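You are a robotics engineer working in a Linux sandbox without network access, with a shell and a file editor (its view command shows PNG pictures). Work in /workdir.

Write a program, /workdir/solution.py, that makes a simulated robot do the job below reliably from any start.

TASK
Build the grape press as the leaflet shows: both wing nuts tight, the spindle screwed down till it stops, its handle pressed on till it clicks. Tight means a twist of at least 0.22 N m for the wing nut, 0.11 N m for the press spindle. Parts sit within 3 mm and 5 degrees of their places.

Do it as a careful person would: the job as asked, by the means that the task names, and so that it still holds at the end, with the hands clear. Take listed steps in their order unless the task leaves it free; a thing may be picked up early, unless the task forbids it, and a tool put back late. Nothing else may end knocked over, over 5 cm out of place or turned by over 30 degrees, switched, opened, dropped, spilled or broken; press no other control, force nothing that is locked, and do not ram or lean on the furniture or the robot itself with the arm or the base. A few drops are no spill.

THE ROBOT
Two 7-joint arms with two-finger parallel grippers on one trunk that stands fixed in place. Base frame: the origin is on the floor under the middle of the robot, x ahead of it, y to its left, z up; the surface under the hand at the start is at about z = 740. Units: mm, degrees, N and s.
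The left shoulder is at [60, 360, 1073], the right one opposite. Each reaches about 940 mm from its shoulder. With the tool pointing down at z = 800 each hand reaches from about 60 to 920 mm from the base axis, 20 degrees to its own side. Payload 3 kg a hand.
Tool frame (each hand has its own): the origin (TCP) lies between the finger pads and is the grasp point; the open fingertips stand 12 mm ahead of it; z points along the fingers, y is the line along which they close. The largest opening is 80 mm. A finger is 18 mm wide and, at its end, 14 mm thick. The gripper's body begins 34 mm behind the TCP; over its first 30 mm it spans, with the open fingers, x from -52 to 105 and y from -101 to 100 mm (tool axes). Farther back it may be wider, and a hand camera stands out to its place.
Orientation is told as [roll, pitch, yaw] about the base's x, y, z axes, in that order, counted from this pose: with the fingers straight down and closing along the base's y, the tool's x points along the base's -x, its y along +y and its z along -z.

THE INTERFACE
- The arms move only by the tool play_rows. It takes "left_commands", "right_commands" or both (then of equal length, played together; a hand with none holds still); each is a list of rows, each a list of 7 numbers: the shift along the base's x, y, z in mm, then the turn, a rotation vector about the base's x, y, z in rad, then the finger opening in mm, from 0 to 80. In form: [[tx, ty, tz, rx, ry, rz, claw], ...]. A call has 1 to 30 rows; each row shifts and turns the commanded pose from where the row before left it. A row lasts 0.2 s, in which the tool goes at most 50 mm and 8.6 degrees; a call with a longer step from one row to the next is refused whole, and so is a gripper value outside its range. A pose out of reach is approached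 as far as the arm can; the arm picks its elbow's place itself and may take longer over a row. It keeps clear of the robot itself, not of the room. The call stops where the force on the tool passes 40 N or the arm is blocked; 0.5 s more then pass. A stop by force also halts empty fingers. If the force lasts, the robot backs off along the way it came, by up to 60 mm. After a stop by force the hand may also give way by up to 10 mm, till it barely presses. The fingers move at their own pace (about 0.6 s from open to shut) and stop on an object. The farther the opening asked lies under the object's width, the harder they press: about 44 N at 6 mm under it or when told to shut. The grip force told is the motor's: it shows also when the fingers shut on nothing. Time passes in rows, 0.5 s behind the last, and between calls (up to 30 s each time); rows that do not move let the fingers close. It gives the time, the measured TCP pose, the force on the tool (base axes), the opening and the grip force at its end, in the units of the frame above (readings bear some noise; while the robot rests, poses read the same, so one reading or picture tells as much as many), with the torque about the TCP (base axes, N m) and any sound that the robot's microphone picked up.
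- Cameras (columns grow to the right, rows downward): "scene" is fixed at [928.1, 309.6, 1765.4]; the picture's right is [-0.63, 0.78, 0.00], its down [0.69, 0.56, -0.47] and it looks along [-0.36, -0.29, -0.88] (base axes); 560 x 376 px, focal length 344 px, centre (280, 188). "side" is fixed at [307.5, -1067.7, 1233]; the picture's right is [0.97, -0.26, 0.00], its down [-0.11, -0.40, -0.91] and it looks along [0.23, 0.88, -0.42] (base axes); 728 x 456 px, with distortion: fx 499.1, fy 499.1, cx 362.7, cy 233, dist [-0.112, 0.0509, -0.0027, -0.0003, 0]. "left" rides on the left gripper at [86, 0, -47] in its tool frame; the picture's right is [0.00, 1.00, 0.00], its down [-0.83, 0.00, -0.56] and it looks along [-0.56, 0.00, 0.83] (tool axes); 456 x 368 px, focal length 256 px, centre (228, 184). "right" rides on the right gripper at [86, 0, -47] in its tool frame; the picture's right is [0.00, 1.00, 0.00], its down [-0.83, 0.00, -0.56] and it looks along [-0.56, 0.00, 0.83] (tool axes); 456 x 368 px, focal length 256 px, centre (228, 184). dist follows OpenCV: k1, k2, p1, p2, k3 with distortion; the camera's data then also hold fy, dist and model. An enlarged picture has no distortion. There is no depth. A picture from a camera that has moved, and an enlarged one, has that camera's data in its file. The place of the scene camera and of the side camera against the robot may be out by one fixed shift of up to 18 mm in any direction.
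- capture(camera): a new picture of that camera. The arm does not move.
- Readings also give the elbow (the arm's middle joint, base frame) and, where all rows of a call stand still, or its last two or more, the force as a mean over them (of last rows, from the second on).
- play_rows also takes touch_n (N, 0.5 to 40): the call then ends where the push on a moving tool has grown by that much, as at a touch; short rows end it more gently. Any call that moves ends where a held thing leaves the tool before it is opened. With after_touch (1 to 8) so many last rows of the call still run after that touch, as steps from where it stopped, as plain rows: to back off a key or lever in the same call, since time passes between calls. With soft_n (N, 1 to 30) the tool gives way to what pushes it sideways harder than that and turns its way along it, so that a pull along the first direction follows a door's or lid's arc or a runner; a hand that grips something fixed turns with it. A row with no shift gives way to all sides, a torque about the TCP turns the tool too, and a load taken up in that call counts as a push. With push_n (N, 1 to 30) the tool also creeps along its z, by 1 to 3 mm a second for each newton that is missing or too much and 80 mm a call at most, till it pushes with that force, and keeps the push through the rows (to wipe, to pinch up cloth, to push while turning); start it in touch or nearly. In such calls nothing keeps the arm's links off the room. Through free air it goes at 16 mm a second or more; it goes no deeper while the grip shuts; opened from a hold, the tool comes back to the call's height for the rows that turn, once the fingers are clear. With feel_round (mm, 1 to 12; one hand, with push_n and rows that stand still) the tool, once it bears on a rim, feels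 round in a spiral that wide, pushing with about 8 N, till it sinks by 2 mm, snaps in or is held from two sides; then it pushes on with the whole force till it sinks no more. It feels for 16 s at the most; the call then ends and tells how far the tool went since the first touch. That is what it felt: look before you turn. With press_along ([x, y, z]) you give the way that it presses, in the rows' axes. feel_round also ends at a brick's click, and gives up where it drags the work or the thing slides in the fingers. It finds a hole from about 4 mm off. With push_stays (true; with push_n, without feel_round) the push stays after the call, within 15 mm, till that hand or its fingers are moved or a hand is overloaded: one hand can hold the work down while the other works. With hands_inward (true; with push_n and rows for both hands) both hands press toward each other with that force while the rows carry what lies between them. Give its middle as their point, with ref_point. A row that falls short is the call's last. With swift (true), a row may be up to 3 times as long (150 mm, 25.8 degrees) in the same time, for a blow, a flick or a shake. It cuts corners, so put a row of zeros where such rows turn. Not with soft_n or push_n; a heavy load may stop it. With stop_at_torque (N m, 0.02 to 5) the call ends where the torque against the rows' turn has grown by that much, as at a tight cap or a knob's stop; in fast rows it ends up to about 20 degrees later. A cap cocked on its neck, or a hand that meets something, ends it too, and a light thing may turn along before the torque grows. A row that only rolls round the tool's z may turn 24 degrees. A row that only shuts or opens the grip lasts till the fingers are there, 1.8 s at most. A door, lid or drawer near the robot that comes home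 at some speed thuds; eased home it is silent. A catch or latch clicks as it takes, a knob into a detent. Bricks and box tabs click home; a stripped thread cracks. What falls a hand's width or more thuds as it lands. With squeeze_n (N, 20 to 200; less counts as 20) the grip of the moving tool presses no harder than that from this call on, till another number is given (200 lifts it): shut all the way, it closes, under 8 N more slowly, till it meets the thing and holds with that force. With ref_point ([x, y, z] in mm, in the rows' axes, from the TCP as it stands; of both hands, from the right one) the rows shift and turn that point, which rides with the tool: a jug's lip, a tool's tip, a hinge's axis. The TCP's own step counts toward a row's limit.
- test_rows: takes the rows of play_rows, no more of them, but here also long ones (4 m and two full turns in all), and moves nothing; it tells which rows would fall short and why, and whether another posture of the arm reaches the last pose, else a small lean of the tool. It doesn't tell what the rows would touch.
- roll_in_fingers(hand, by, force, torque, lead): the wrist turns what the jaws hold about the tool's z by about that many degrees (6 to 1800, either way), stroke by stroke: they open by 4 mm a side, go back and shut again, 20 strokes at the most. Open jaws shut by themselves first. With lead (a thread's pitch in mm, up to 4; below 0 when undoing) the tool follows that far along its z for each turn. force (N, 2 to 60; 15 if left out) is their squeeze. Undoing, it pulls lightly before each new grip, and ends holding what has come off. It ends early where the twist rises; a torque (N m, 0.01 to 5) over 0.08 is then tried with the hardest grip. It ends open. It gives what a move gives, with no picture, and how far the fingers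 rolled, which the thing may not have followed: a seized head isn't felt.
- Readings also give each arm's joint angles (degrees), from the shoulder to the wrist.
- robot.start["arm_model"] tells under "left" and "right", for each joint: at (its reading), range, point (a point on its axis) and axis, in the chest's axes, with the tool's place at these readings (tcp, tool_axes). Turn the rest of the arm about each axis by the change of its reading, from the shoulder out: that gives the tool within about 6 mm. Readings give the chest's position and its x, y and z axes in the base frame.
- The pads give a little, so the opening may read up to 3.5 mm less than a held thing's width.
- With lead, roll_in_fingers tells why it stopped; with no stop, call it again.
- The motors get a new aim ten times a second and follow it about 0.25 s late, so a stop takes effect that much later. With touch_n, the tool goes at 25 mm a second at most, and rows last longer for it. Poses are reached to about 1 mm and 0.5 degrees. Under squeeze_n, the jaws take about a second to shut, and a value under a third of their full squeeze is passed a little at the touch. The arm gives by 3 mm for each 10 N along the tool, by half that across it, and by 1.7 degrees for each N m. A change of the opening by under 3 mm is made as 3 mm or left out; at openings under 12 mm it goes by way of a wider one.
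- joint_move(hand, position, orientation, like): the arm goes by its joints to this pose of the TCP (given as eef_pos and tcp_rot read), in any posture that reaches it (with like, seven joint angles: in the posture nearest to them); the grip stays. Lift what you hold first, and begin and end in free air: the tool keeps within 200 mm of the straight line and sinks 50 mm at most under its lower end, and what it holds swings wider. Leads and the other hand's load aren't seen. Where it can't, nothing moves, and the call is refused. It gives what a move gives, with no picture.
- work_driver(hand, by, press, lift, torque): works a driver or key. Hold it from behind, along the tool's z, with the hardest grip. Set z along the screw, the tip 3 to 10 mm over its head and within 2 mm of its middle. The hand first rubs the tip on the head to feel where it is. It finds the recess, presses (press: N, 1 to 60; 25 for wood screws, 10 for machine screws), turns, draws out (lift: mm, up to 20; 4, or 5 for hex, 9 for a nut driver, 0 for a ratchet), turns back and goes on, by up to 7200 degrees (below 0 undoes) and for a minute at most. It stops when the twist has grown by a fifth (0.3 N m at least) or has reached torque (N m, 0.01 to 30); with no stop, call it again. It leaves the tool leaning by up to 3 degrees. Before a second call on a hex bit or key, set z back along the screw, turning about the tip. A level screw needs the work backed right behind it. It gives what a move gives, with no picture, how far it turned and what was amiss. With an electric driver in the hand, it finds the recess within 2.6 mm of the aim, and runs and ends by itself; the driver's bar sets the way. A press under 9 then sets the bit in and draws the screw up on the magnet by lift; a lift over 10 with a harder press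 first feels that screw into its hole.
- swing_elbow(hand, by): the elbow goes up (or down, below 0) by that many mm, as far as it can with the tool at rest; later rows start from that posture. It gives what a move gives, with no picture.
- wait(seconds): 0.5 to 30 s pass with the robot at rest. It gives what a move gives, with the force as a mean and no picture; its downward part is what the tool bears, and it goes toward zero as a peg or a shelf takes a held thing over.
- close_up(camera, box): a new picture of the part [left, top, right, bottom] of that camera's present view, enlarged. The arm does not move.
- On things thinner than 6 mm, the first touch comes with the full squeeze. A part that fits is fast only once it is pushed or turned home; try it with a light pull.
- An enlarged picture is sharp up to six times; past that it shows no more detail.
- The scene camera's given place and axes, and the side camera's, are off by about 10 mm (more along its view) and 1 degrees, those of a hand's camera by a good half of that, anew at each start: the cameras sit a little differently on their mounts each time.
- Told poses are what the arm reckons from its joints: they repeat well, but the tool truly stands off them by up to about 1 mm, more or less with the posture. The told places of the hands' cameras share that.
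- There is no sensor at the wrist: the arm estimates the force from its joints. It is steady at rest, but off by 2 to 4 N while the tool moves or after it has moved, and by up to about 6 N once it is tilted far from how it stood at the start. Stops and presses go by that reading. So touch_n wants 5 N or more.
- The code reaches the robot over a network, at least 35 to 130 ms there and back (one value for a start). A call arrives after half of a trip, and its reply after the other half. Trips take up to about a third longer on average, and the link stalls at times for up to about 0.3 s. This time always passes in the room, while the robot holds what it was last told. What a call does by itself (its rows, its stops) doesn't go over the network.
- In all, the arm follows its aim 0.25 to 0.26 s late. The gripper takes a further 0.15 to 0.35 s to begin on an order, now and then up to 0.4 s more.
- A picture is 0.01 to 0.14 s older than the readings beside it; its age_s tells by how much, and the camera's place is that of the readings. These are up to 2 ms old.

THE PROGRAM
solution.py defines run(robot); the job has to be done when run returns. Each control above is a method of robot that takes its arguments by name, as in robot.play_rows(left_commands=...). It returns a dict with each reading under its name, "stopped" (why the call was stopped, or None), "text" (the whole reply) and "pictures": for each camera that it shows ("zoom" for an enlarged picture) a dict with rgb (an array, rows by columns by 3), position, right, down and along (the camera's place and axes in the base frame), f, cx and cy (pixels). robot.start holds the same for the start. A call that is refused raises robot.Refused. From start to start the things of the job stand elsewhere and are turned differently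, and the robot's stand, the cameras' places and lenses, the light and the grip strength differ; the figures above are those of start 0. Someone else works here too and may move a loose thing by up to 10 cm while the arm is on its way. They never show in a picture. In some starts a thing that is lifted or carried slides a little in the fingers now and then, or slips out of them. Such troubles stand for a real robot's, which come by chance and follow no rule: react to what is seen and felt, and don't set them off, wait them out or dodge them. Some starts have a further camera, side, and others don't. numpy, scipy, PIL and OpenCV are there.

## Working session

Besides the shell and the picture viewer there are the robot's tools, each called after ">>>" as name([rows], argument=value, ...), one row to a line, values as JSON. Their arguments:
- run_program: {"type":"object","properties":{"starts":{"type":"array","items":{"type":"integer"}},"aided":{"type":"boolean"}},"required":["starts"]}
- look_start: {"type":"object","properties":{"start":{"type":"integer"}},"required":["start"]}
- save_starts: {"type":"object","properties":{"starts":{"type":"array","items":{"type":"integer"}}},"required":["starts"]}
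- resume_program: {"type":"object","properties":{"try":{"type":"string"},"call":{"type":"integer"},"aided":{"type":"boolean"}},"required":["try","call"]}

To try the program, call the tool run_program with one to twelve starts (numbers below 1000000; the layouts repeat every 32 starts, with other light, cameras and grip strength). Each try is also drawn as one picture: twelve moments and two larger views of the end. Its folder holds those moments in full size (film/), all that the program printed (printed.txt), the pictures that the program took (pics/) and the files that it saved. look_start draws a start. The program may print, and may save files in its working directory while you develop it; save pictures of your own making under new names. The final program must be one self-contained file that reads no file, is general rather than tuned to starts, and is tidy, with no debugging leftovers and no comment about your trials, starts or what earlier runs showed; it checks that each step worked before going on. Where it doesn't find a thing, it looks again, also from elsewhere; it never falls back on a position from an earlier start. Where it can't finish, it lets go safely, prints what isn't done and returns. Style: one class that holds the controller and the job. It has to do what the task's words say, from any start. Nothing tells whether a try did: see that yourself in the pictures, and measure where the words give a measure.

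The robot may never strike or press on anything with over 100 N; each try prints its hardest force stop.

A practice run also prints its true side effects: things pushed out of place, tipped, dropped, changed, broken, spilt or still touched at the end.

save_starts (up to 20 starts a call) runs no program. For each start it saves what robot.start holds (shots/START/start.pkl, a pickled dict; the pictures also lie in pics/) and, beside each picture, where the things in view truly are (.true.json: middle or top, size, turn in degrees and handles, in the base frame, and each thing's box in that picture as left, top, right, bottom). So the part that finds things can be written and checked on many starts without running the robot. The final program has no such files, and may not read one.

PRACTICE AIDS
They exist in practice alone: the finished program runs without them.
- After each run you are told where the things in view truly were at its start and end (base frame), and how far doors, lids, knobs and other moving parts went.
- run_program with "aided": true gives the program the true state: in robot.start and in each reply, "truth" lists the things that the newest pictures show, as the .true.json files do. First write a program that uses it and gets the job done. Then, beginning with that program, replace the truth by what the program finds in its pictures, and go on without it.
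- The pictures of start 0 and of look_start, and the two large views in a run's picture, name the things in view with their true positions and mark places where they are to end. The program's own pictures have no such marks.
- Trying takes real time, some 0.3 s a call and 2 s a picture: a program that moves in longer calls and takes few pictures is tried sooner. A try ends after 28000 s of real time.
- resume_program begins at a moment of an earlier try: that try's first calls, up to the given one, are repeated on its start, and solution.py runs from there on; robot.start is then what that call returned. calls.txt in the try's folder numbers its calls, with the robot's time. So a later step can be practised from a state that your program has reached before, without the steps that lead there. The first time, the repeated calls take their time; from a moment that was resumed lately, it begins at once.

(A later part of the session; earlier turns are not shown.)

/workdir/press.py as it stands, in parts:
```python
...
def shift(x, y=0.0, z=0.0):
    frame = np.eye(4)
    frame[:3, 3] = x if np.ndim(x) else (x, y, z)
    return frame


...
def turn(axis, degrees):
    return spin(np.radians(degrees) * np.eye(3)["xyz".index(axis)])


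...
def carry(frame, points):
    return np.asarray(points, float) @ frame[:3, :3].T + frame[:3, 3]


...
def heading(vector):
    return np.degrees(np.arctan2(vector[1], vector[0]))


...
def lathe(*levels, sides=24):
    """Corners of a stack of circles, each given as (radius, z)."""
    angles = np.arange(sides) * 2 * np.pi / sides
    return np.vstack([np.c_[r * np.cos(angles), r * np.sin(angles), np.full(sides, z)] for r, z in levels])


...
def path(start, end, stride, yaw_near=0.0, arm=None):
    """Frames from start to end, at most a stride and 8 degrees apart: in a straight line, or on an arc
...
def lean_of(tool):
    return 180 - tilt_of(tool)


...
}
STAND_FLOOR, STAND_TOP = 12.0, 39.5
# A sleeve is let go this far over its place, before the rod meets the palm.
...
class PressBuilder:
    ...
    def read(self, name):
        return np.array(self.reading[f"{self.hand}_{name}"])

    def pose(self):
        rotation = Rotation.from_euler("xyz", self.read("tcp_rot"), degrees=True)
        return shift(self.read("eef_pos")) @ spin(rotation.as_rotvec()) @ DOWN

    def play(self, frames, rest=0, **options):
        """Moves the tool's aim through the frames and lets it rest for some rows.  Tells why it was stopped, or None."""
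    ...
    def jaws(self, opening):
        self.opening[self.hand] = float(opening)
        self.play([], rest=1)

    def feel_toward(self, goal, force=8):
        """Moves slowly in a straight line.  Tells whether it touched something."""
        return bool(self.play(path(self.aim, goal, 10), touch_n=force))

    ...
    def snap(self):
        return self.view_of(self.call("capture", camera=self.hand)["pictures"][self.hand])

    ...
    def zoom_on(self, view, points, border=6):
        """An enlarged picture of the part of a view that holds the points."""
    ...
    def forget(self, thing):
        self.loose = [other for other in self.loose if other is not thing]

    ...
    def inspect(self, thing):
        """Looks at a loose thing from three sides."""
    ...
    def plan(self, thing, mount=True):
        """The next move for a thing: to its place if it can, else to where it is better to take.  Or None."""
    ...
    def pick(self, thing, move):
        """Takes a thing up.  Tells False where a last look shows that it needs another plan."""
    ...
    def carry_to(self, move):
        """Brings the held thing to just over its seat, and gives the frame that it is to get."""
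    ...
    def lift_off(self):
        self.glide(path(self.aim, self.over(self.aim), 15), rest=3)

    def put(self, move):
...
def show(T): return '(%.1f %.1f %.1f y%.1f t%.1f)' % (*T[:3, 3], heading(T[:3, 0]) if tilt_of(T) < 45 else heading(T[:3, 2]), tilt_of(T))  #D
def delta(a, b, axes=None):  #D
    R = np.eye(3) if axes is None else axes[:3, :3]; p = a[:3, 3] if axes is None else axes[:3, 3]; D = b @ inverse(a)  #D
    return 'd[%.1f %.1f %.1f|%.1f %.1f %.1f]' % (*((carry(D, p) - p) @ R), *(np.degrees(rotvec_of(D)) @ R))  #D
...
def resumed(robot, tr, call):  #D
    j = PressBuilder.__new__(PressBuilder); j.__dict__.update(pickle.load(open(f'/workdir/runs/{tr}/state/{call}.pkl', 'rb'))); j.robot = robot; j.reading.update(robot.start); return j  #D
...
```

>>> resume_program(try="018_start25", call=537, aided=true)

```text
start 25: the program ran to its end; ended at 839 s after 93 calls; force stops 0; side effects: gp nut2 is still touched; picture: runs/019_start25/film.png
truly, at the start (base frame, mm): oak stave middle [628.0, 386.0, 787.0], turned 62.0 degrees; oak stave middle [682.0, 176.0, 787.0], turned -115.0 degrees; oak stave middle [367.0, 222.0, 787.0], turned 94.0 degrees; oak stave middle [765.0, 189.0, 787.0], turned -124.0 degrees; oak stave middle [685.0, 388.0, 787.0], turned -3.0 degrees; oak stave middle [431.0, 191.0, 787.0], turned -74.0 degrees; oak stave middle [378.0, 163.0, 787.0], turned 43.0 degrees; oak stave middle [415.0, 324.0, 787.0], turned 90.0 degrees; wooden ram middle [459.0, 101.0, 781.0], turned -106.0 degrees; iron hoop middle [650.0, -185.0, 748.0], turned -1.0 degrees; spacer sleeve middle [475.0, -39.0, 758.0], turned 149.0 degrees; spacer sleeve middle [496.0, 8.0, 758.0], turned -10.0 degrees; oak crossbeam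 middle [475.0, -349.0, 752.0], turned 62.0 degrees; wing nut middle [728.0, 20.0, 750.0], turned 22.0 degrees; wing nut middle [832.0, -44.0, 750.0], turned -59.0 degrees; press spindle middle [636.0, -193.0, 751.0], turned 66.0 degrees
truly, at the end (base frame, mm): oak stave middle [633.0, 31.0, 829.0], turned 67.0 degrees; oak stave middle [541.0, 30.0, 830.0], turned -67.0 degrees; oak stave middle [367.0, 222.0, 787.0], turned 94.0 degrees; oak stave middle [606.0, 96.0, 829.0], turned -23.0 degrees; oak stave middle [568.0, 96.0, 829.0], turned 23.0 degrees; oak stave middle [633.0, 69.0, 829.0], turned -67.0 degrees; oak stave middle [606.0, 4.0, 829.0], turned -157.0 degrees; oak stave middle [541.0, 69.0, 829.0], turned 68.0 degrees; wooden ram middle [587.0, 50.0, 845.0], turned 105.0 degrees; iron hoop middle [587.0, 50.0, 869.0], turned -90.0 degrees; spacer sleeve middle [587.0, 148.0, 873.0], turned -49.0 degrees; spacer sleeve middle [586.0, -48.0, 873.0], turned -9.0 degrees; oak crossbeam middle [588.0, 50.0, 903.0], turned 90.0 degrees; wing nut middle [728.0, 20.0, 750.0], turned 22.0 degrees; wing nut middle [587.0, -48.0, 919.0], turned 141.0 degrees; press spindle middle [636.0, -193.0, 751.0], turned 66.0 degrees
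```

```bash
cd /workdir && cat runs/019_start25/log.txt | cut -c1-420
```

```text
538 750 [{'name': 'wing nut', 'centre': [728.0, 20.0, 750.0], 'size': [38.0, 18.0, 21.0], 'yaw': 22.0, 'tilt': 0, 'foot_top_z': [740.0, 761.0]}, {'name': 'wing nut', 'centre': [587.0, -48.0, 919.0], 'size': [38.0, 18.0, 21.0], 'yaw': -171.0, 'tilt': 0, 'foot_top_z': [909.0, 930.0]}]
546 761 gripped 16.6 T [ 0.06 -0.21  0.23] []
546 761 STATE
549 764 aim 8.0 yaw 8.2 T 0.29 0.17 gap 16.6 []
552 767 aim 6.5 yaw 6.7 T 0.35 0.09 gap 16.6 []
555 770 aim 5.0 yaw 5.2 T 0.3 0.09 gap 16.6 []
558 772 aim 3.5 yaw 3.6 T 0.3 0.26 gap 16.6 []
561 775 aim 2.0 yaw 2.1 T 0.25 0.05 gap 16.6 []
564 778 aim 0.5 yaw 0.5 T 0.28 0.16 gap 16.6 []
567 781 aim -1.0 yaw -1.0 T 0.26 0.07 gap 16.2 []
570 784 aim -2.5 yaw -2.4 T 0.07 0.03 gap 16.2 []
573 786 aim -4.0 yaw -3.9 T 0.19 -0.01 gap 16.2 []
576 789 aim -5.5 yaw -5.4 T 0.13 0.16 gap 15.8 []
579 792 aim -9.5 yaw -9.6 T 0.05 0.12 gap 15.8 []
582 795 aim -13.5 yaw -13.1 T 0.21 0.14 gap 15.5 []
585 797 aim -17.5 yaw -17.1 T 0.29 0.29 gap 15.8 []
588 800 aim -21.5 yaw -21.1 T 0.38 0.38 gap 15.8 []
591 803 aim -25.5 yaw -25.0 T 0.51 0.4 gap 15.8 []
594 806 aim -29.5 yaw -29.0 T 0.48 0.41 gap 16.2 []
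597 809 aim -33.5 yaw -32.9 T 0.55 0.4 gap 16.2 []
600 811 aim -37.5 yaw -36.9 T 0.5 0.42 gap 16.2 []
603 814 aim -41.5 yaw -40.9 T 0.63 0.41 gap 16.6 []
606 817 aim -45.5 yaw -44.6 T 0.65 0.52 gap 16.6 []
609 820 aim -49.5 yaw -48.5 T 0.86 0.6 gap 16.6 []
612 822 aim -53.5 yaw -52.3 T 0.74 0.58 gap 16.6 []
615 825 aim -57.5 yaw -56.4 T 0.8 0.68 gap 16.6 []
618 828 aim -61.5 yaw -60.2 T 0.93 0.86 gap 16.9 []
621 831 aim -65.5 yaw -64.1 T 1.25 0.84 gap 16.9 []
624 834 aim -69.5 yaw -68.0 T 1.27 0.82 gap 16.9 []
627 836 aim -73.5 yaw -71.9 T 1.23 1.01 gap 17.3 []
630 839 aim -77.5 yaw -75.8 T 1.41 0.92 gap 17.3 []
```

```bash
cd /workdir && cat > solution.py <<'EOF'
import sys,os; sys.path.insert(0,'/workdir')
os.environ['OMP_NUM_THREADS']='1'
from press import *
def run(robot):
    j=resumed(robot,'019_start25',546)
    def truth():
        j.snap()
        return [(t['yaw']) for t in j.reading.get('truth',[]) if 'nut' in t['name'] and t['centre'][2]>900]
    try:
        for k in range(26):
            j.play([j.aim@turn('z',5)],3)
            T1=j.read('ft_torque')[2]; s=str(j.reading.get('sound',''))
            j.note(f'aim {heading(j.aim[:,0]):.1f} lag {heading(j.pose()[:,0])-heading(j.aim[:,0]):.1f} T {T1} gap {j.read("finger_gap")} '+s+str(truth()))
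        j.jaws(30); j.note(str(truth()))
    except Exception: j.note(traceback.format_exc()); print(traceback.format_exc()[-300:])
EOF
```

```text
(no output)
```

>>> resume_program(try="019_start25", call=546, aided=true)

```text
start 25: the program ran to its end; ended at 800 s after 54 calls; force stops 0; side effects: none; picture: runs/020_start25/film.png
truly, at the start (base frame, mm): oak stave middle [628.0, 386.0, 787.0], turned 62.0 degrees; oak stave middle [682.0, 176.0, 787.0], turned -115.0 degrees; oak stave middle [367.0, 222.0, 787.0], turned 94.0 degrees; oak stave middle [765.0, 189.0, 787.0], turned -124.0 degrees; oak stave middle [685.0, 388.0, 787.0], turned -3.0 degrees; oak stave middle [431.0, 191.0, 787.0], turned -74.0 degrees; oak stave middle [378.0, 163.0, 787.0], turned 43.0 degrees; oak stave middle [415.0, 324.0, 787.0], turned 90.0 degrees; wooden ram middle [459.0, 101.0, 781.0], turned -106.0 degrees; iron hoop middle [650.0, -185.0, 748.0], turned -1.0 degrees; spacer sleeve middle [475.0, -39.0, 758.0], turned 149.0 degrees; spacer sleeve middle [496.0, 8.0, 758.0], turned -10.0 degrees; oak crossbeam middle [475.0, -349.0, 752.0], turned 62.0 degrees; wing nut middle [728.0, 20.0, 750.0], turned 22.0 degrees; wing nut middle [832.0, -44.0, 750.0], turned -59.0 degrees; press spindle middle [636.0, -193.0, 751.0], turned 66.0 degrees
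truly, at the end (base frame, mm): oak stave middle [633.0, 31.0, 829.0], turned 67.0 degrees; oak stave middle [541.0, 30.0, 830.0], turned -67.0 degrees; oak stave middle [367.0, 222.0, 787.0], turned 94.0 degrees; oak stave middle [606.0, 96.0, 829.0], turned -23.0 degrees; oak stave middle [568.0, 96.0, 829.0], turned 23.0 degrees; oak stave middle [633.0, 69.0, 829.0], turned -67.0 degrees; oak stave middle [606.0, 4.0, 829.0], turned -157.0 degrees; oak stave middle [541.0, 69.0, 829.0], turned 68.0 degrees; wooden ram middle [587.0, 50.0, 845.0], turned 105.0 degrees; iron hoop middle [587.0, 50.0, 869.0], turned -90.0 degrees; spacer sleeve middle [587.0, 149.0, 873.0], turned -50.0 degrees; spacer sleeve middle [586.0, -48.0, 873.0], turned -9.0 degrees; oak crossbeam middle [588.0, 50.0, 903.0], turned 90.0 degrees; wing nut middle [728.0, 20.0, 750.0], turned 22.0 degrees; wing nut middle [587.0, -48.0, 919.0], turned 109.0 degrees; press spindle middle [636.0, -193.0, 751.0], turned 66.0 degrees
```

```bash
cd /workdir && cat runs/020_start25/log.txt | cut -c1-220; grep -i -E "sound|crack|click" runs/020_start25/text.txt | head
```

```text
548 763 aim 4.5 lag 0.1 T 0.2 gap 16.6 [-171.0]
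550 764 aim -0.5 lag 0.1 T -0.05 gap 16.2 [-171.0]
552 766 aim -5.5 lag 0.1 T 0.01 gap 15.8 [-171.0]
554 767 aim -10.5 lag 0.2 T 0.13 gap 15.8 [-171.0]
556 768 aim -15.5 lag 0.4 T 0.35 gap 15.5 [-171.0]
558 770 aim -20.5 lag 0.4 T 0.4 gap 15.8 [-174.0]
560 771 aim -25.5 lag 0.5 T 0.36 gap 15.8 [-177.0]
562 773 aim -30.5 lag 0.5 T 0.36 gap 16.2 [-177.0]
564 774 aim -35.5 lag 0.7 T 0.38 gap 16.2 [179.0]
566 776 aim -40.5 lag 1.0 T 0.63 gap 16.6 [175.0]
568 777 aim -45.5 lag 1.0 T 0.76 gap 16.6 [171.0]
570 778 aim -50.5 lag 1.1 T 0.74 gap 16.6 [166.0]
572 780 aim -55.5 lag 1.4 T 0.89 gap 16.9 [162.0]
574 781 aim -60.5 lag 1.6 T 1.05 gap 16.9 [158.0]
576 783 aim -65.5 lag 1.6 T 1.06 gap 16.9 [153.0]
578 784 aim -70.5 lag 1.9 T 1.18 gap 17.3 [149.0]
580 785 aim -75.5 lag 2.1 T 1.46 gap 17.3 [144.0]
582 787 aim -80.5 lag 2.2 T 1.34 gap 17.6 [140.0]
584 788 aim -85.5 lag 2.4 T 1.34 gap 17.6 [135.0]
586 790 aim -90.5 lag 2.6 T 1.58 gap 18.0 [131.0]
588 791 aim -95.5 lag 2.6 T 1.68 gap 19.4 [128.0]
590 793 aim -100.5 lag 3.0 T 1.55 gap 20.2 [125.0]
592 794 aim -105.5 lag 2.7 T 1.66 gap 20.5 [120.0]
594 796 aim -110.5 lag 2.9 T 1.62 gap 21.2 [117.0]
596 797 aim -115.5 lag 3.2 T 1.75 gap 22.0 [113.0]
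598 798 aim -120.5 lag 3.4 T 2.16 gap 22.7 [109.0]
600 800 [109.0]
```

```bash
cd /workdir
cat > solution.py <<'EOF'
import sys,os; sys.path.insert(0,'/workdir')
os.environ['OMP_NUM_THREADS']='1'
from press import *
def run(robot):
    j=resumed(robot,'019_start25',546)
    def truth():
        j.snap()
        return [(t['centre'],t['yaw'],t['tilt']) for t in j.reading.get('truth',[]) if 'spindle' in t['name']]
    try:
        nut=j.held; j.jaws(30); j.held=None; j.forget(nut); j.fixed.append(nut)
        nut.frame=shift(587,-48,908.5); j.lift_off()
        sp=next(t for t in j.loose if t.kind=='spindle')
        j.inspect(sp)
        for k in range(5):
            m=j.plan(sp); j.note(f'plan {m.hand} {lean_of(sp.frame@m.grip.frame):.0f}/{lean_of(m.goal@m.grip.frame):.0f} {show(m.goal)} {m.seat.final} {truth()}')
            if j.pick(sp,m):
                if m.seat.final: break
                j.put(m); j.note(str(truth())); j.save()
        goal=j.carry_to(m); j.note(str(truth()))
        tool=goal@sp.grip.frame
        t=j.feel_toward(shift(0,0,-25)@tool,8); j.note(f'touch {t} {delta(tool,j.pose())} {truth()}')
        j.save()
    except Exception: j.note(traceback.format_exc()); print(traceback.format_exc()[-300:])
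EOF
```

```text
(no output)
```

>>> resume_program(try="019_start25", call=546, aided=true)

```text
start 25: the program ran to its end; ended at 842 s after 61 calls; force stops 0; side effects: gp spindle is still touched; picture: runs/021_start25/film.png
truly, at the start (base frame, mm): oak stave middle [628.0, 386.0, 787.0], turned 62.0 degrees; oak stave middle [682.0, 176.0, 787.0], turned -115.0 degrees; oak stave middle [367.0, 222.0, 787.0], turned 94.0 degrees; oak stave middle [765.0, 189.0, 787.0], turned -124.0 degrees; oak stave middle [685.0, 388.0, 787.0], turned -3.0 degrees; oak stave middle [431.0, 191.0, 787.0], turned -74.0 degrees; oak stave middle [378.0, 163.0, 787.0], turned 43.0 degrees; oak stave middle [415.0, 324.0, 787.0], turned 90.0 degrees; wooden ram middle [459.0, 101.0, 781.0], turned -106.0 degrees; iron hoop middle [650.0, -185.0, 748.0], turned -1.0 degrees; spacer sleeve middle [475.0, -39.0, 758.0], turned 149.0 degrees; spacer sleeve middle [496.0, 8.0, 758.0], turned -10.0 degrees; oak crossbeam middle [475.0, -349.0, 752.0], turned 62.0 degrees; wing nut middle [728.0, 20.0, 750.0], turned 22.0 degrees; wing nut middle [832.0, -44.0, 750.0], turned -59.0 degrees; press spindle middle [636.0, -193.0, 751.0], turned 66.0 degrees
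truly, at the end (base frame, mm): oak stave middle [633.0, 31.0, 829.0], turned 67.0 degrees; oak stave middle [541.0, 30.0, 830.0], turned -67.0 degrees; oak stave middle [367.0, 222.0, 787.0], turned 94.0 degrees; oak stave middle [606.0, 96.0, 829.0], turned -23.0 degrees; oak stave middle [568.0, 96.0, 829.0], turned 23.0 degrees; oak stave middle [633.0, 69.0, 829.0], turned -67.0 degrees; oak stave middle [606.0, 4.0, 829.0], turned -157.0 degrees; oak stave middle [541.0, 69.0, 829.0], turned 68.0 degrees; wooden ram middle [587.0, 50.0, 845.0], turned 105.0 degrees; iron hoop middle [587.0, 50.0, 869.0], turned -90.0 degrees; spacer sleeve middle [587.0, 148.0, 873.0], turned -49.0 degrees; spacer sleeve middle [586.0, -48.0, 873.0], turned -9.0 degrees; oak crossbeam middle [587.0, 50.0, 903.0], turned 90.0 degrees; wing nut middle [728.0, 20.0, 750.0], turned 22.0 degrees; wing nut middle [587.0, -48.0, 919.0], turned -171.0 degrees; press spindle middle [587.0, 50.0, 946.0], turned -29.0 degrees
```

```bash
cd /workdir && cat runs/021_start25/log.txt | cut -c1-220; grep -i -E "sound|crack|click" runs/021_start25/text.txt | head
```

```text
557 777 confirm spindle 0.44 (596.9 -173.4 746.6 y-25.9 t83.4) -> (596.9 -173.6 746.6 y-25.9 t83.4) 3
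558 777 plan right 31/52 (617.4 -335.0 752.0 y0.0 t0.0) False [([636.0, -193.0, 751.0], 66.0, 84), ([617.0, -335.0, 760.0], -90.0, 0)]
561 782 confirm spindle 0.41 (596.9 -173.6 746.6 y-25.9 t83.4) -> (597.1 -173.3 746.6 y-25.9 t83.4) 1
567 792 hold spindle 0.49 len 217 d[-1.1 0.1 0.7|-0.2 -1.4 0.2] gap 25.6
572 802 hold spindle 0.47 len 214 d[-0.1 -0.0 0.3|0.1 -0.2 -0.1] gap 25.6
574 802 seat stand 0.53 len 277 d[-0.8 0.9 -0.2|0.0 0.0 -0.0]
576 805 put spindle touched True d[-0.2 -1.3 4.0|0.1 0.0 -0.2] F [-1.9 -0.7 -1.8]
580 809 seated spindle 0.64 len 175 d[-0.8 -1.2 2.4|0.5 -0.1 0.1]
581 809 [([617.0, -338.0, 799.0], -165.0, 0)]
581 809 STATE
582 809 plan right 0/0 (587.5 50.1 914.5 y90.0 t0.0) True [([617.0, -338.0, 799.0], -165.0, 0)]
585 814 confirm spindle 0.42 (617.4 -335.0 752.0 y0.0 t0.0) -> (618.5 -338.0 754.0 y-0.0 t0.3) 1
586 814 plan right 0/0 (587.5 50.1 914.5 y135.0 t0.0) True [([617.0, -338.0, 799.0], -165.0, 0), ([617.0, -338.0, 760.0], -90.0, 0)]
589 820 confirm spindle 0.45 (618.5 -338.0 754.0 y-0.0 t0.3) -> (616.6 -338.2 754.6 y0.2 t0.5) 1
595 827 hold spindle 0.64 len 202 d[-0.4 0.1 -0.2|-0.6 -1.0 -0.0] gap 25.9
601 838 hold spindle 0.65 len 198 d[-0.0 0.1 -0.2|-0.1 0.1 -0.0] gap 25.9
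602 838 seat beam 0.80 len 667 d[-0.6 0.6 0.0|0.0 0.0 0.3]
605 840 [([586.0, 51.0, 967.0], -29.0, 0)]
607 841 touch True d[0.6 -1.3 -12.4|-0.0 -0.1 0.2] [([587.0, 50.0, 946.0], -29.0, 0)]
607 841 STATE
```

```bash
cd /workdir && cat > solution.py <<'EOF'
import sys,os; sys.path.insert(0,'/workdir')
os.environ['OMP_NUM_THREADS']='1'
from press import *
def run(robot):
    j=resumed(robot,'021_start25',607)
    def truth():
        j.snap()
        return [(t['centre'],t['yaw'],t['tilt']) for t in j.reading.get('truth',[]) if 'spindle' in t['name'] or 'ram' in t['name']]
    def roll(by,step,down=0,rest=0,**o):
        p=j.aim; n=int(np.ceil(abs(by)/step))
        return j.play([shift(0,0,-down*k/n)@p@turn('z',by*k/n) for k in range(1,n+1)],rest,**o)
    try:
        for k in range(14):
            by=95-j.read('joint angles')[6]; z0=j.pose()[2,3]
            s=roll(by,12,by*2.5/360,rest=2,stop_at_torque=0.35)
            j.note(f'stroke {k} by {by:.0f} z {z0:.1f} -> {j.read("eef_pos")} aim {j.aim[2,3]:.1f} lag {heading(j.pose()[:,0])-heading(j.aim[:,0]):.1f} T {j.read("ft_torque")} F {j.read("force")} gap {j.read("finger_gap")} {str(s)[:20]} {truth()}')
            if s: break
            j.jaws(36); roll(-185-j.read('joint angles')[6],23); j.jaws(0)
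        j.save()
        for k in range(10):
            j.play([j.aim@turn('z',4)],3)
            T1=j.read('ft_torque')[2]; s=str(j.reading.get('sound',''))
            j.note(f'aim {heading(j.aim[:,0]):.1f} lag {heading(j.pose()[:,0])-heading(j.aim[:,0]):.1f} T {T1} gap {j.read("finger_gap")} '+s+str(truth()))
        j.jaws(36); j.lift_off(); j.save()
    except Exception: j.note(traceback.format_exc()); print(traceback.format_exc()[-300:])
EOF
```

```text
(no output)
```

>>> resume_program(try="021_start25", call=607, aided=true)

```text
start 25: the program ran to its end; ended at 925 s after 54 calls; force stops 0; side effects: none; picture: runs/022_start25/film.png
truly, at the start (base frame, mm): oak stave middle [628.0, 386.0, 787.0], turned 62.0 degrees; oak stave middle [682.0, 176.0, 787.0], turned -115.0 degrees; oak stave middle [367.0, 222.0, 787.0], turned 94.0 degrees; oak stave middle [765.0, 189.0, 787.0], turned -124.0 degrees; oak stave middle [685.0, 388.0, 787.0], turned -3.0 degrees; oak stave middle [431.0, 191.0, 787.0], turned -74.0 degrees; oak stave middle [378.0, 163.0, 787.0], turned 43.0 degrees; oak stave middle [415.0, 324.0, 787.0], turned 90.0 degrees; wooden ram middle [459.0, 101.0, 781.0], turned -106.0 degrees; iron hoop middle [650.0, -185.0, 748.0], turned -1.0 degrees; spacer sleeve middle [475.0, -39.0, 758.0], turned 149.0 degrees; spacer sleeve middle [496.0, 8.0, 758.0], turned -10.0 degrees; oak crossbeam middle [475.0, -349.0, 752.0], turned 62.0 degrees; wing nut middle [728.0, 20.0, 750.0], turned 22.0 degrees; wing nut middle [832.0, -44.0, 750.0], turned -59.0 degrees; press spindle middle [636.0, -193.0, 751.0], turned 66.0 degrees
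truly, at the end (base frame, mm): oak stave middle [633.0, 31.0, 829.0], turned 67.0 degrees; oak stave middle [541.0, 30.0, 830.0], turned -67.0 degrees; oak stave middle [367.0, 222.0, 787.0], turned 94.0 degrees; oak stave middle [606.0, 96.0, 829.0], turned -23.0 degrees; oak stave middle [568.0, 96.0, 829.0], turned 23.0 degrees; oak stave middle [633.0, 69.0, 829.0], turned -67.0 degrees; oak stave middle [606.0, 4.0, 829.0], turned -157.0 degrees; oak stave middle [541.0, 69.0, 829.0], turned 68.0 degrees; wooden ram middle [587.0, 50.0, 845.0], turned 105.0 degrees; iron hoop middle [587.0, 50.0, 869.0], turned -90.0 degrees; spacer sleeve middle [587.0, 148.0, 873.0], turned -49.0 degrees; oak crossbeam middle [587.0, 50.0, 903.0], turned 90.0 degrees; wing nut middle [728.0, 20.0, 750.0], turned 22.0 degrees; wing nut middle [587.0, -48.0, 919.0], turned -171.0 degrees; press spindle middle [587.0, 50.0, 930.0], turned -30.0 degrees; cross handle middle [511.0, -127.0, 750.0], turned -132.0 degrees
```

```bash
cd /workdir && cat runs/022_start25/log.txt | cut -c1-260; grep -i -E "sound|crack|click" runs/022_start25/text.txt | head
```

```text
609 843 stroke 0 by 18 z 970.0 -> [587.   49.4 969.7] aim 969.9 lag -0.2 T [ 0.51 -0.49  0.  ] F [-2.1 -4.5 -1.5] gap 25.9 None [([587.0, 50.0, 845.0], 105.0, 0), ([587.0, 50.0, 946.0], -48.0, 0)]
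614 854 stroke 1 by 266 z 970.2 -> [586.4  50.3 967.4] aim 968.0 lag -0.2 T [ 0.3  -0.39  0.13] F [-1.8 -2.  -0.1] gap 26.6 None [([587.0, 50.0, 845.0], 105.0, 0), ([587.0, 50.0, 943.0], 47.0, 0)]
619 865 stroke 2 by 267 z 967.9 -> [587.3  50.1 965. ] aim 966.2 lag -0.3 T [ 0.33 -0.3   0.09] F [-2.2 -2.7  0.3] gap 25.9 None [([587.0, 50.0, 845.0], 105.0, 0), ([587.0, 50.0, 940.0], 143.0, 0)]
624 876 stroke 3 by 267 z 965.5 -> [587.   49.9 962.5] aim 964.3 lag -0.4 T [ 0.21 -0.5   0.23] F [-1.9 -3.   0.6] gap 25.9 None [([587.0, 50.0, 845.0], 105.0, 0), ([587.0, 50.0, 937.0], -124.0, 0)]
629 886 stroke 4 by 267 z 962.6 -> [587.   50.  959.8] aim 962.5 lag -0.4 T [ 0.03 -0.39  0.1 ] F [-2.1 -1.8 -1.5] gap 25.9 None [([587.0, 50.0, 845.0], 105.0, 0), ([587.0, 50.0, 934.0], -33.0, 0)]
634 898 stroke 5 by 266 z 960.6 -> [587.3  50.  957.8] aim 960.6 lag -0.5 T [ 0.03 -0.4   0.21] F [-1.3 -1.8 -0.2] gap 25.9 None [([587.0, 50.0, 845.0], 105.0, 0), ([587.0, 50.0, 931.0], 58.0, 0)]
639 907 stroke 6 by 266 z 958.7 -> [586.7  50.6 957.7] aim 957.7 lag 0.0 T [-0.15 -0.23  0.11] F [-2.5  0.6  0.3] gap 26.3 stopped in row 10 (r [([587.0, 50.0, 845.0], 105.0, 0), ([587.0, 50.0, 930.0], -23.0, 0)]
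639 907 STATE
641 908 aim -57.4 lag 0.5 T 0.24 gap 26.3 [([587.0, 50.0, 845.0], 105.0, 0), ([587.0, 50.0, 930.0], -27.0, 0)]
643 910 aim -61.4 lag 0.9 T 0.37 gap 26.3 [([587.0, 50.0, 845.0], 105.0, 0), ([587.0, 50.0, 930.0], -30.0, 0)]
645 911 aim -65.4 lag 0.5 T 0.37 gap 26.3 [([587.0, 50.0, 845.0], 105.0, 0), ([587.0, 50.0, 930.0], -30.0, 0)]
647 912 aim -69.4 lag 0.5 T 0.27 gap 25.9 [([587.0, 50.0, 845.0], 105.0, 0), ([587.0, 50.0, 930.0], -30.0, 0)]
649 914 aim -73.4 lag 0.5 T 0.25 gap 25.9 [([587.0, 50.0, 845.0], 105.0, 0), ([587.0, 50.0, 930.0], -30.0, 0)]
651 915 aim -77.4 lag 1.3 T 0.7 gap 25.9 [([587.0, 50.0, 845.0], 105.0, 0), ([587.0, 50.0, 930.0], -30.0, 0)]
653 917 aim -81.4 lag 0.9 T 0.62 gap 25.9 [([587.0, 50.0, 845.0], 105.0, 0), ([587.0, 50.0, 930.0], -30.0, 0)]
655 918 aim -85.4 lag 0.9 T 0.6 gap 26.3 [([587.0, 50.0, 845.0], 105.0, 0), ([587.0, 50.0, 930.0], -30.0, 0)]
657 920 aim -89.4 lag 0.6 T 0.56 gap 26.3 [([587.0, 50.0, 845.0], 105.0, 0), ([587.0, 50.0, 930.0], -30.0, 0)]
659 921 aim -93.4 lag 0.9 T 0.52 gap 26.3 [([587.0, 50.0, 845.0], 105.0, 0), ([587.0, 50.0, 930.0], -30.0, 0)]
661 925 STATE
```

```bash
cd /workdir
sed -i 's/^STAND_FLOOR, STAND_TOP = 12.0, 39.5/STAND_FLOOR, STAND_TOP = 16.0, 39.5/' src/f_plan.py && python -c "import dev" && cat > solution.py <<'EOF'
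import sys,os; sys.path.insert(0,'/workdir')
os.environ['OMP_NUM_THREADS']='1'
from press import *
def run(robot):
    j=resumed(robot,'022_start25',661)
    def truth():
        j.snap()
        return [(t['name'],t['centre'],t['yaw'],t['tilt']) for t in j.reading.get('truth',[]) if 'spindle' in t['name'] or 'handle' in t['name']]
    try:
        sp=j.held; j.held=None; j.forget(sp); j.fixed.append(sp); sp.frame=shift(587,50,887)
        v=j.snap(); z=j.zoom_on(v,carry(sp.frame,lathe((14,60),(14,88)))); cv2.imwrite('peg.png',z.rgb[...,::-1]); j.keep('peg',[z],sp,sp)
        h=next(t for t in j.loose if t.kind=='handle')
        for k in range(5):
            m=j.plan(h); j.note(f'plan {m.hand} {lean_of(h.frame@m.grip.frame):.0f}/{lean_of(m.goal@m.grip.frame):.0f} {show(m.goal)} {m.seat.final} {truth()}')
            if j.pick(h,m):
                if m.seat.final: break
                j.put(m); j.note(str(truth())); j.save()
        goal=j.carry_to(m); j.note(str(truth()))
        tool=goal@h.grip.frame
        j.save()
        t=j.feel_toward(shift(0,0,-5)@tool,7); j.note(f'touch {t} {delta(tool,j.pose())} F {j.read("force")} {truth()}')
        for k in range(12):
            j.play([shift(0,0,-1)@j.aim],2); j.note(f'{delta(tool,j.pose())} aim {j.aim[2,3]-tool[2,3]:.1f} F {j.read("force")} {j.reading.get("sound")} {truth()}')
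            if j.read('force')[2]>30: break
    except Exception: j.note(traceback.format_exc()); print(traceback.format_exc()[-300:])
EOF
```

```text
(no output)
```

>>> resume_program(try="022_start25", call=661, aided=true)

```text
start 25: the program ran to its end; ended at 961 s after 46 calls; force stops 0; side effects: gp handle is still touched; picture: runs/023_start25/film.png
truly, at the start (base frame, mm): oak stave middle [628.0, 386.0, 787.0], turned 62.0 degrees; oak stave middle [682.0, 176.0, 787.0], turned -115.0 degrees; oak stave middle [367.0, 222.0, 787.0], turned 94.0 degrees; oak stave middle [765.0, 189.0, 787.0], turned -124.0 degrees; oak stave middle [685.0, 388.0, 787.0], turned -3.0 degrees; oak stave middle [431.0, 191.0, 787.0], turned -74.0 degrees; oak stave middle [378.0, 163.0, 787.0], turned 43.0 degrees; oak stave middle [415.0, 324.0, 787.0], turned 90.0 degrees; wooden ram middle [459.0, 101.0, 781.0], turned -106.0 degrees; iron hoop middle [650.0, -185.0, 748.0], turned -1.0 degrees; spacer sleeve middle [475.0, -39.0, 758.0], turned 149.0 degrees; spacer sleeve middle [496.0, 8.0, 758.0], turned -10.0 degrees; oak crossbeam middle [475.0, -349.0, 752.0], turned 62.0 degrees; wing nut middle [728.0, 20.0, 750.0], turned 22.0 degrees; wing nut middle [832.0, -44.0, 750.0], turned -59.0 degrees; press spindle middle [636.0, -193.0, 751.0], turned 66.0 degrees
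truly, at the end (base frame, mm): oak stave middle [633.0, 31.0, 829.0], turned 67.0 degrees; oak stave middle [541.0, 30.0, 830.0], turned -67.0 degrees; oak stave middle [367.0, 222.0, 787.0], turned 94.0 degrees; oak stave middle [606.0, 96.0, 829.0], turned -23.0 degrees; oak stave middle [568.0, 96.0, 829.0], turned 23.0 degrees; oak stave middle [633.0, 69.0, 829.0], turned -67.0 degrees; oak stave middle [606.0, 4.0, 829.0], turned -157.0 degrees; oak stave middle [541.0, 69.0, 829.0], turned 68.0 degrees; wooden ram middle [587.0, 50.0, 845.0], turned 105.0 degrees; iron hoop middle [587.0, 50.0, 869.0], turned -90.0 degrees; spacer sleeve middle [587.0, 148.0, 873.0], turned -49.0 degrees; oak crossbeam middle [587.0, 50.0, 903.0], turned 90.0 degrees; wing nut middle [728.0, 20.0, 750.0], turned 22.0 degrees; wing nut middle [587.0, -48.0, 919.0], turned -169.0 degrees; press spindle middle [587.0, 50.0, 930.0], turned -30.0 degrees; cross handle middle [588.0, 50.0, 972.0], turned -90.0 degrees
```

```bash
cd /workdir && cat runs/023_start25/log.txt | cut -c1-260; grep -i -E "sound|crack|click" runs/023_start25/text.txt | head
```

```text
664 925 plan right 0/0 (587.5 50.1 959.7 y-90.0 t0.0) True [('press spindle', [587.0, 50.0, 930.0], -30.0, 0), ('cross handle', [511.0, -127.0, 750.0], -132.0, 0)]
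667 928 confirm handle 0.74 (511.2 -126.9 740.0 y-132.2 t0.0) -> (510.8 -127.1 740.0 y-132.2 t0.0) 1
673 938 hold handle 0.65 len 228 d[-0.3 0.2 0.1|-0.0 -0.1 0.3] gap 23.8
678 944 hold handle 0.70 len 228 d[0.2 0.1 0.0|-0.0 0.1 0.0] gap 23.8
679 944 seat beam 0.72 len 326 d[-0.6 -0.4 0.2|0.0 0.0 0.1]
681 945 [('press spindle', [587.0, 50.0, 930.0], -30.0, 0), ('cross handle', [587.0, 49.0, 990.0], -90.0, 0)]
681 945 STATE
683 946 touch True d[-0.3 0.3 9.9|-0.1 0.2 -0.0] F [-0.5 -0.5 -2.9] [('press spindle', [587.0, 50.0, 930.0], -30.0, 0), ('cross handle', [587.0, 50.0, 980.0], -90.0, 1)]
685 947 d[-0.2 0.2 10.1|-0.0 0.2 0.1] aim 8.9 F [-1.8  1.2 -1.8] None [('press spindle', [587.0, 50.0, 930.0], -30.0, 0), ('cross handle', [587.0, 49.0, 980.0], -90.0, 1)]
687 949 d[-0.1 0.2 9.6|-0.0 0.2 0.1] aim 7.9 F [-2.   1.2 -1.2] None [('press spindle', [587.0, 50.0, 930.0], -30.0, 0), ('cross handle', [587.0, 49.0, 980.0], -90.0, 1)]
689 950 d[0.3 0.0 8.0|-0.0 0.2 0.1] aim 6.9 F [-1.8  1.5 -1.8] None [('press spindle', [587.0, 50.0, 930.0], -30.0, 0), ('cross handle', [587.0, 49.0, 978.0], -90.0, 1)]
691 951 d[0.3 0.1 7.6|-0.0 0.2 0.1] aim 5.9 F [-1.9  1.5 -1.5] None [('press spindle', [587.0, 50.0, 930.0], -30.0, 0), ('cross handle', [587.0, 49.0, 978.0], -90.0, 1)]
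693 952 d[0.1 0.3 5.7|-0.0 0.2 0.1] aim 4.9 F [-1.2  2.  -1.1] None [('press spindle', [587.0, 50.0, 930.0], -30.0, 0), ('cross handle', [587.0, 49.0, 976.0], -90.0, 1)]
695 954 d[0.1 0.3 5.3|-0.0 0.2 0.1] aim 3.9 F [-1.2  1.8 -0.6] None [('press spindle', [587.0, 50.0, 930.0], -30.0, 0), ('cross handle', [587.0, 50.0, 976.0], -90.0, 1)]
697 955 d[0.3 0.3 4.1|-0.0 0.1 0.1] aim 2.9 F [-1.1  1.9 -0.3] None [('press spindle', [587.0, 50.0, 930.0], -30.0, 0), ('cross handle', [588.0, 50.0, 974.0], -90.0, 1)]
699 956 d[0.4 0.3 3.6|-0.0 0.1 0.1] aim 1.9 F [-1.3  1.8 -0.4] None [('press spindle', [587.0, 50.0, 930.0], -30.0, 0), ('cross handle', [588.0, 50.0, 974.0], -90.0, 1)]
701 958 d[0.4 0.3 2.8|-0.1 0.1 0.1] aim 0.9 F [-1.3  1.4  0.8] None [('press spindle', [587.0, 50.0, 930.0], -30.0, 0), ('cross handle', [588.0, 50.0, 973.0], -90.0, 1)]
703 959 d[0.4 0.3 2.6|-0.2 0.1 0.1] aim -0.1 F [-1.7  1.2  2. ] None [('press spindle', [587.0, 50.0, 930.0], -30.0, 0), ('cross handle', [588.0, 50.0, 973.0], -90.0, 1)]
705 960 d[0.4 0.3 2.3|-0.2 0.2 0.1] aim -1.1 F [-1.9  0.7  3.7] None [('press spindle', [587.0, 50.0, 930.0], -30.0, 0), ('cross handle', [588.0, 50.0, 972.0], -90.0, 0)]
707 961 d[0.2 0.3 2.3|-0.1 0.1 0.1] aim -2.1 F [0.1 1.9 3.7] None [('press spindle', [587.0, 50.0, 930.0], -30.0, 0), ('cross handle', [588.0, 50.0, 972.0], -90.0, 0)]
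```

View /workdir/runs/023_start25/peg.png

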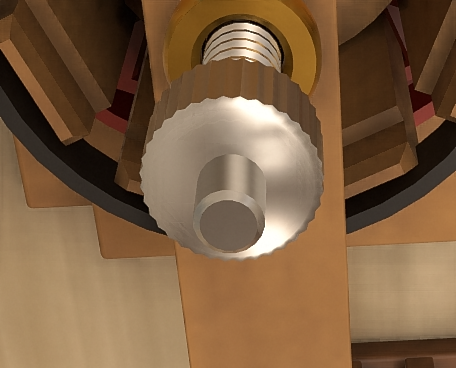

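```bash
cd /workdir && cat > solution.py <<'EOF'
import sys,os; sys.path.insert(0,'/workdir')
os.environ['OMP_NUM_THREADS']='1'
from press import *
def run(robot):
    j=resumed(robot,'023_start25',681)
    def truth():
        j.snap()
        return [(t['centre'],t['yaw'],t['tilt']) for t in j.reading.get('truth',[]) if 'handle' in t['name']]
    try:
        tool=shift(0,0,-20)@j.aim
        j.play(path(j.aim,shift(0,0,1)@tool,2),2)
        for k in range(10):
            j.play([shift(0,0,-1.5)@j.aim],2); s=j.reading.get("sound"); ks=[k for k in j.reading if not k.startswith(('left','right'))]
            j.note(f'{delta(tool,j.pose())} aim {j.aim[2,3]-tool[2,3]:.1f} F {j.read("force")} {s} {truth()}')
            if j.read('force')[2]>30: break
        j.note(str(ks))
        for k in range(8):
            j.play([shift(0,0,2)@j.aim],2); j.note(f'{delta(tool,j.pose())} aim {j.aim[2,3]-tool[2,3]:.1f} F {j.read("force")} {truth()}')
    except Exception: j.note(traceback.format_exc()); print(traceback.format_exc()[-300:])
EOF
```

```text
(no output)
```

>>> resume_program(try="023_start25", call=681, aided=true)

```text
start 25: the program ran to its end; ended at 970 s after 37 calls; force stops 0; side effects: gp handle is still touched; picture: runs/024_start25/film.png
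truly, at the start (base frame, mm): oak stave middle [628.0, 386.0, 787.0], turned 62.0 degrees; oak stave middle [682.0, 176.0, 787.0], turned -115.0 degrees; oak stave middle [367.0, 222.0, 787.0], turned 94.0 degrees; oak stave middle [765.0, 189.0, 787.0], turned -124.0 degrees; oak stave middle [685.0, 388.0, 787.0], turned -3.0 degrees; oak stave middle [431.0, 191.0, 787.0], turned -74.0 degrees; oak stave middle [378.0, 163.0, 787.0], turned 43.0 degrees; oak stave middle [415.0, 324.0, 787.0], turned 90.0 degrees; wooden ram middle [459.0, 101.0, 781.0], turned -106.0 degrees; iron hoop middle [650.0, -185.0, 748.0], turned -1.0 degrees; spacer sleeve middle [475.0, -39.0, 758.0], turned 149.0 degrees; spacer sleeve middle [496.0, 8.0, 758.0], turned -10.0 degrees; oak crossbeam middle [475.0, -349.0, 752.0], turned 62.0 degrees; wing nut middle [728.0, 20.0, 750.0], turned 22.0 degrees; wing nut middle [832.0, -44.0, 750.0], turned -59.0 degrees; press spindle middle [636.0, -193.0, 751.0], turned 66.0 degrees
truly, at the end (base frame, mm): oak stave middle [633.0, 31.0, 829.0], turned 67.0 degrees; oak stave middle [541.0, 30.0, 830.0], turned -67.0 degrees; oak stave middle [367.0, 222.0, 787.0], turned 94.0 degrees; oak stave middle [606.0, 96.0, 829.0], turned -23.0 degrees; oak stave middle [568.0, 96.0, 829.0], turned 23.0 degrees; oak stave middle [633.0, 69.0, 829.0], turned -67.0 degrees; oak stave middle [606.0, 4.0, 829.0], turned -157.0 degrees; oak stave middle [541.0, 69.0, 829.0], turned 68.0 degrees; wooden ram middle [587.0, 50.0, 845.0], turned 105.0 degrees; iron hoop middle [587.0, 50.0, 869.0], turned -90.0 degrees; spacer sleeve middle [586.0, 148.0, 873.0], turned -42.0 degrees; oak crossbeam middle [587.0, 50.0, 903.0], turned 90.0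 degrees; wing nut middle [728.0, 20.0, 750.0], turned 22.0 degrees; press spindle middle [587.0, 50.0, 930.0], turned -30.0 degrees; cross handle middle [587.0, 50.0, 971.0], turned -90.0 degrees; stave rack middle [517.0, 330.0, 754.0], turned -90.0 degrees
```

```bash
cd /workdir && cat runs/024_start25/log.txt | cut -c1-260; grep -i -E "sound|crack|click" runs/024_start25/text.txt | head
```

```text
684 949 d[0.3 0.1 2.0|-0.2 0.2 0.1] aim -0.5 F [-1.1  1.9  2.4] None [([587.0, 50.0, 972.0], -90.0, 0)]
686 950 d[0.4 0.2 1.9|-0.1 0.1 0.1] aim -2.0 F [-1.8  1.2  5.8] None [([588.0, 50.0, 972.0], -90.0, 0)]
688 952 d[0.5 0.2 1.9|-0.1 0.1 0.1] aim -3.5 F [-2.5  0.6  7.6] None [([588.0, 50.0, 972.0], -90.0, 0)]
690 953 d[0.6 0.5 1.8|0.1 0.0 0.1] aim -5.0 F [-3.4 -0.1 10.8] None [([588.0, 50.0, 972.0], -90.0, 0)]
692 954 d[0.5 0.5 1.8|0.1 -0.1 0.1] aim -6.5 F [-1.7  0.8 12.1] None [([588.0, 50.0, 972.0], -90.0, 0)]
694 955 d[0.5 0.5 1.8|0.2 -0.1 0.1] aim -8.0 F [-1.8  0.5 13.7] None [([588.0, 50.0, 972.0], -90.0, 0)]
696 956 d[0.6 0.6 1.6|0.3 -0.2 0.1] aim -9.5 F [-2.6  0.  16.8] None [([588.0, 50.0, 972.0], -90.0, 0)]
698 958 d[-0.0 1.0 0.9|0.2 -0.1 0.1] aim -11.0 F [-4.2  0.  17.8] None [([587.0, 50.0, 971.0], -90.0, 0)]
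700 959 d[0.1 1.1 0.8|0.2 -0.1 0.1] aim -12.5 F [-7.1 -2.6 21.6] None [([587.0, 50.0, 971.0], -90.0, 0)]
702 960 d[-0.0 1.1 0.8|0.3 -0.2 0.1] aim -14.0 F [-4.8 -1.4 22.8] None [([587.0, 50.0, 971.0], -90.0, 0)]
702 960 ['stopped', 'text', 'clock', 'chest position', 'chest axes', 'arm_model', 'taken', '2.78 times; it has an f, cx and cy of its own', '2.64 times; it has an f, cx and cy of its own', '3.10 times; it has an f, cx and cy of its own', '2.58 times; it has an
704 961 d[-0.0 1.0 0.8|0.3 -0.2 0.1] aim -12.0 F [-4.4 -1.  21. ] [([587.0, 50.0, 971.0], -90.0, 0)]
706 963 d[-0.0 1.0 0.8|0.3 -0.2 0.1] aim -10.0 F [-3.5 -0.3 17.5] [([587.0, 50.0, 971.0], -90.0, 0)]
708 964 d[-0.0 1.0 0.8|0.3 -0.2 0.1] aim -8.0 F [-2.7  0.5 13.9] [([587.0, 50.0, 971.0], -90.0, 0)]
710 965 d[0.1 1.1 0.8|0.2 -0.1 0.1] aim -6.0 F [-4.6 -0.4 11.2] [([587.0, 50.0, 971.0], -90.0, 0)]
712 966 d[0.1 1.1 0.9|0.2 -0.1 0.1] aim -4.0 F [-3.6  0.3  7.8] [([587.0, 50.0, 971.0], -90.0, 0)]
714 968 d[-0.0 1.0 0.9|0.3 -0.1 0.1] aim -2.0 F [-0.2  2.6  3.7] [([587.0, 50.0, 971.0], -90.0, 0)]
716 969 d[0.1 1.0 0.9|0.2 -0.1 0.1] aim 0.0 F [-1.7  2.   0.8] [([587.0, 50.0, 971.0], -90.0, 0)]
718 970 d[-0.1 1.0 0.9|0.2 -0.1 0.1] aim 2.0 F [ 1.7  4.3 -3.1] [([587.0, 50.0, 971.0], -90.0, 0)]
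```

```bash
cd /workdir && grep -A6 -E "^== (695|697|699)$" runs/024_start25/text.txt | cut -c1-300; grep "^702 960 \[" runs/024_start25/log.txt | tr ',' '\n' | grep -v -E "times|cx and cy" | tr '\n' ','; cat runs/*/text.txt | grep -v -E "^==|joints allow|stops so far|^$" | sed -E 's/[-0-9.]+/N/g' | cut -c1-160 | sort | uniq -c | sort -rn | head -30
```

```text
== 695
right joints allow a turn about the tool's z of: [180.0, -180.0]
== 697
right joints allow a turn about the tool's z of: [180.0, -180.0]
heard: snap
== 699
right joints allow a turn about the tool's z of: [180.0, -180.0]
== 701
right joints allow a turn about the tool's z of: [180.0, -180.0]
== 703
right joints allow a turn about the tool's z of: [180.0, -180.0]
== 705
702 960 ['stopped', 'text', 'clock', 'chest position', 'chest axes', 'arm_model', 'taken', 'stopped in row 4 (left hand)', 'stopped in row 4 (right hand)', 'stopped in row 3 (right hand)', 'stopped in row 10 (right hand)', 'stopped in row 11 (right hand)', 'truth', 'pictures', 'heard'],     24 stopped in row N (right hand): the force on the tool changed by as much as was asked; the commanded pose now lies on the row's line, as far along as the tool go
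     14 stopped in row N (left hand): the force on the tool changed by as much as was asked; the commanded pose now lies on the row's line, as far along as the tool got
     10 stopped in row N (right hand): the torque grew by the amount asked; the commanded pose is now the measured one
      5 strokes: N
      5 fingers rolled: N
      3 right hand out of reach, approached as far as the arm can: row N (row N: joint N at its end (N is at the shoulder); short by N mm and N degrees)
      2 stopped: the twist at the wrist rose to the torque asked for
      2 stopped in row N (left hand): the force on the tool passed its limit at N N (the readings are from after the stop); the commanded pose is now the measured one
      1 stopped: the grip shut on nothing
      1 stopped in row N (right hand): the held thing left the tool; the commanded pose is now the measured one
      1 stopped in row N (right hand): the force on the tool passed its limit at N N (the readings are from after the stop); the commanded pose is now the measured one
      1 heard: thud
      1 heard: snap
```

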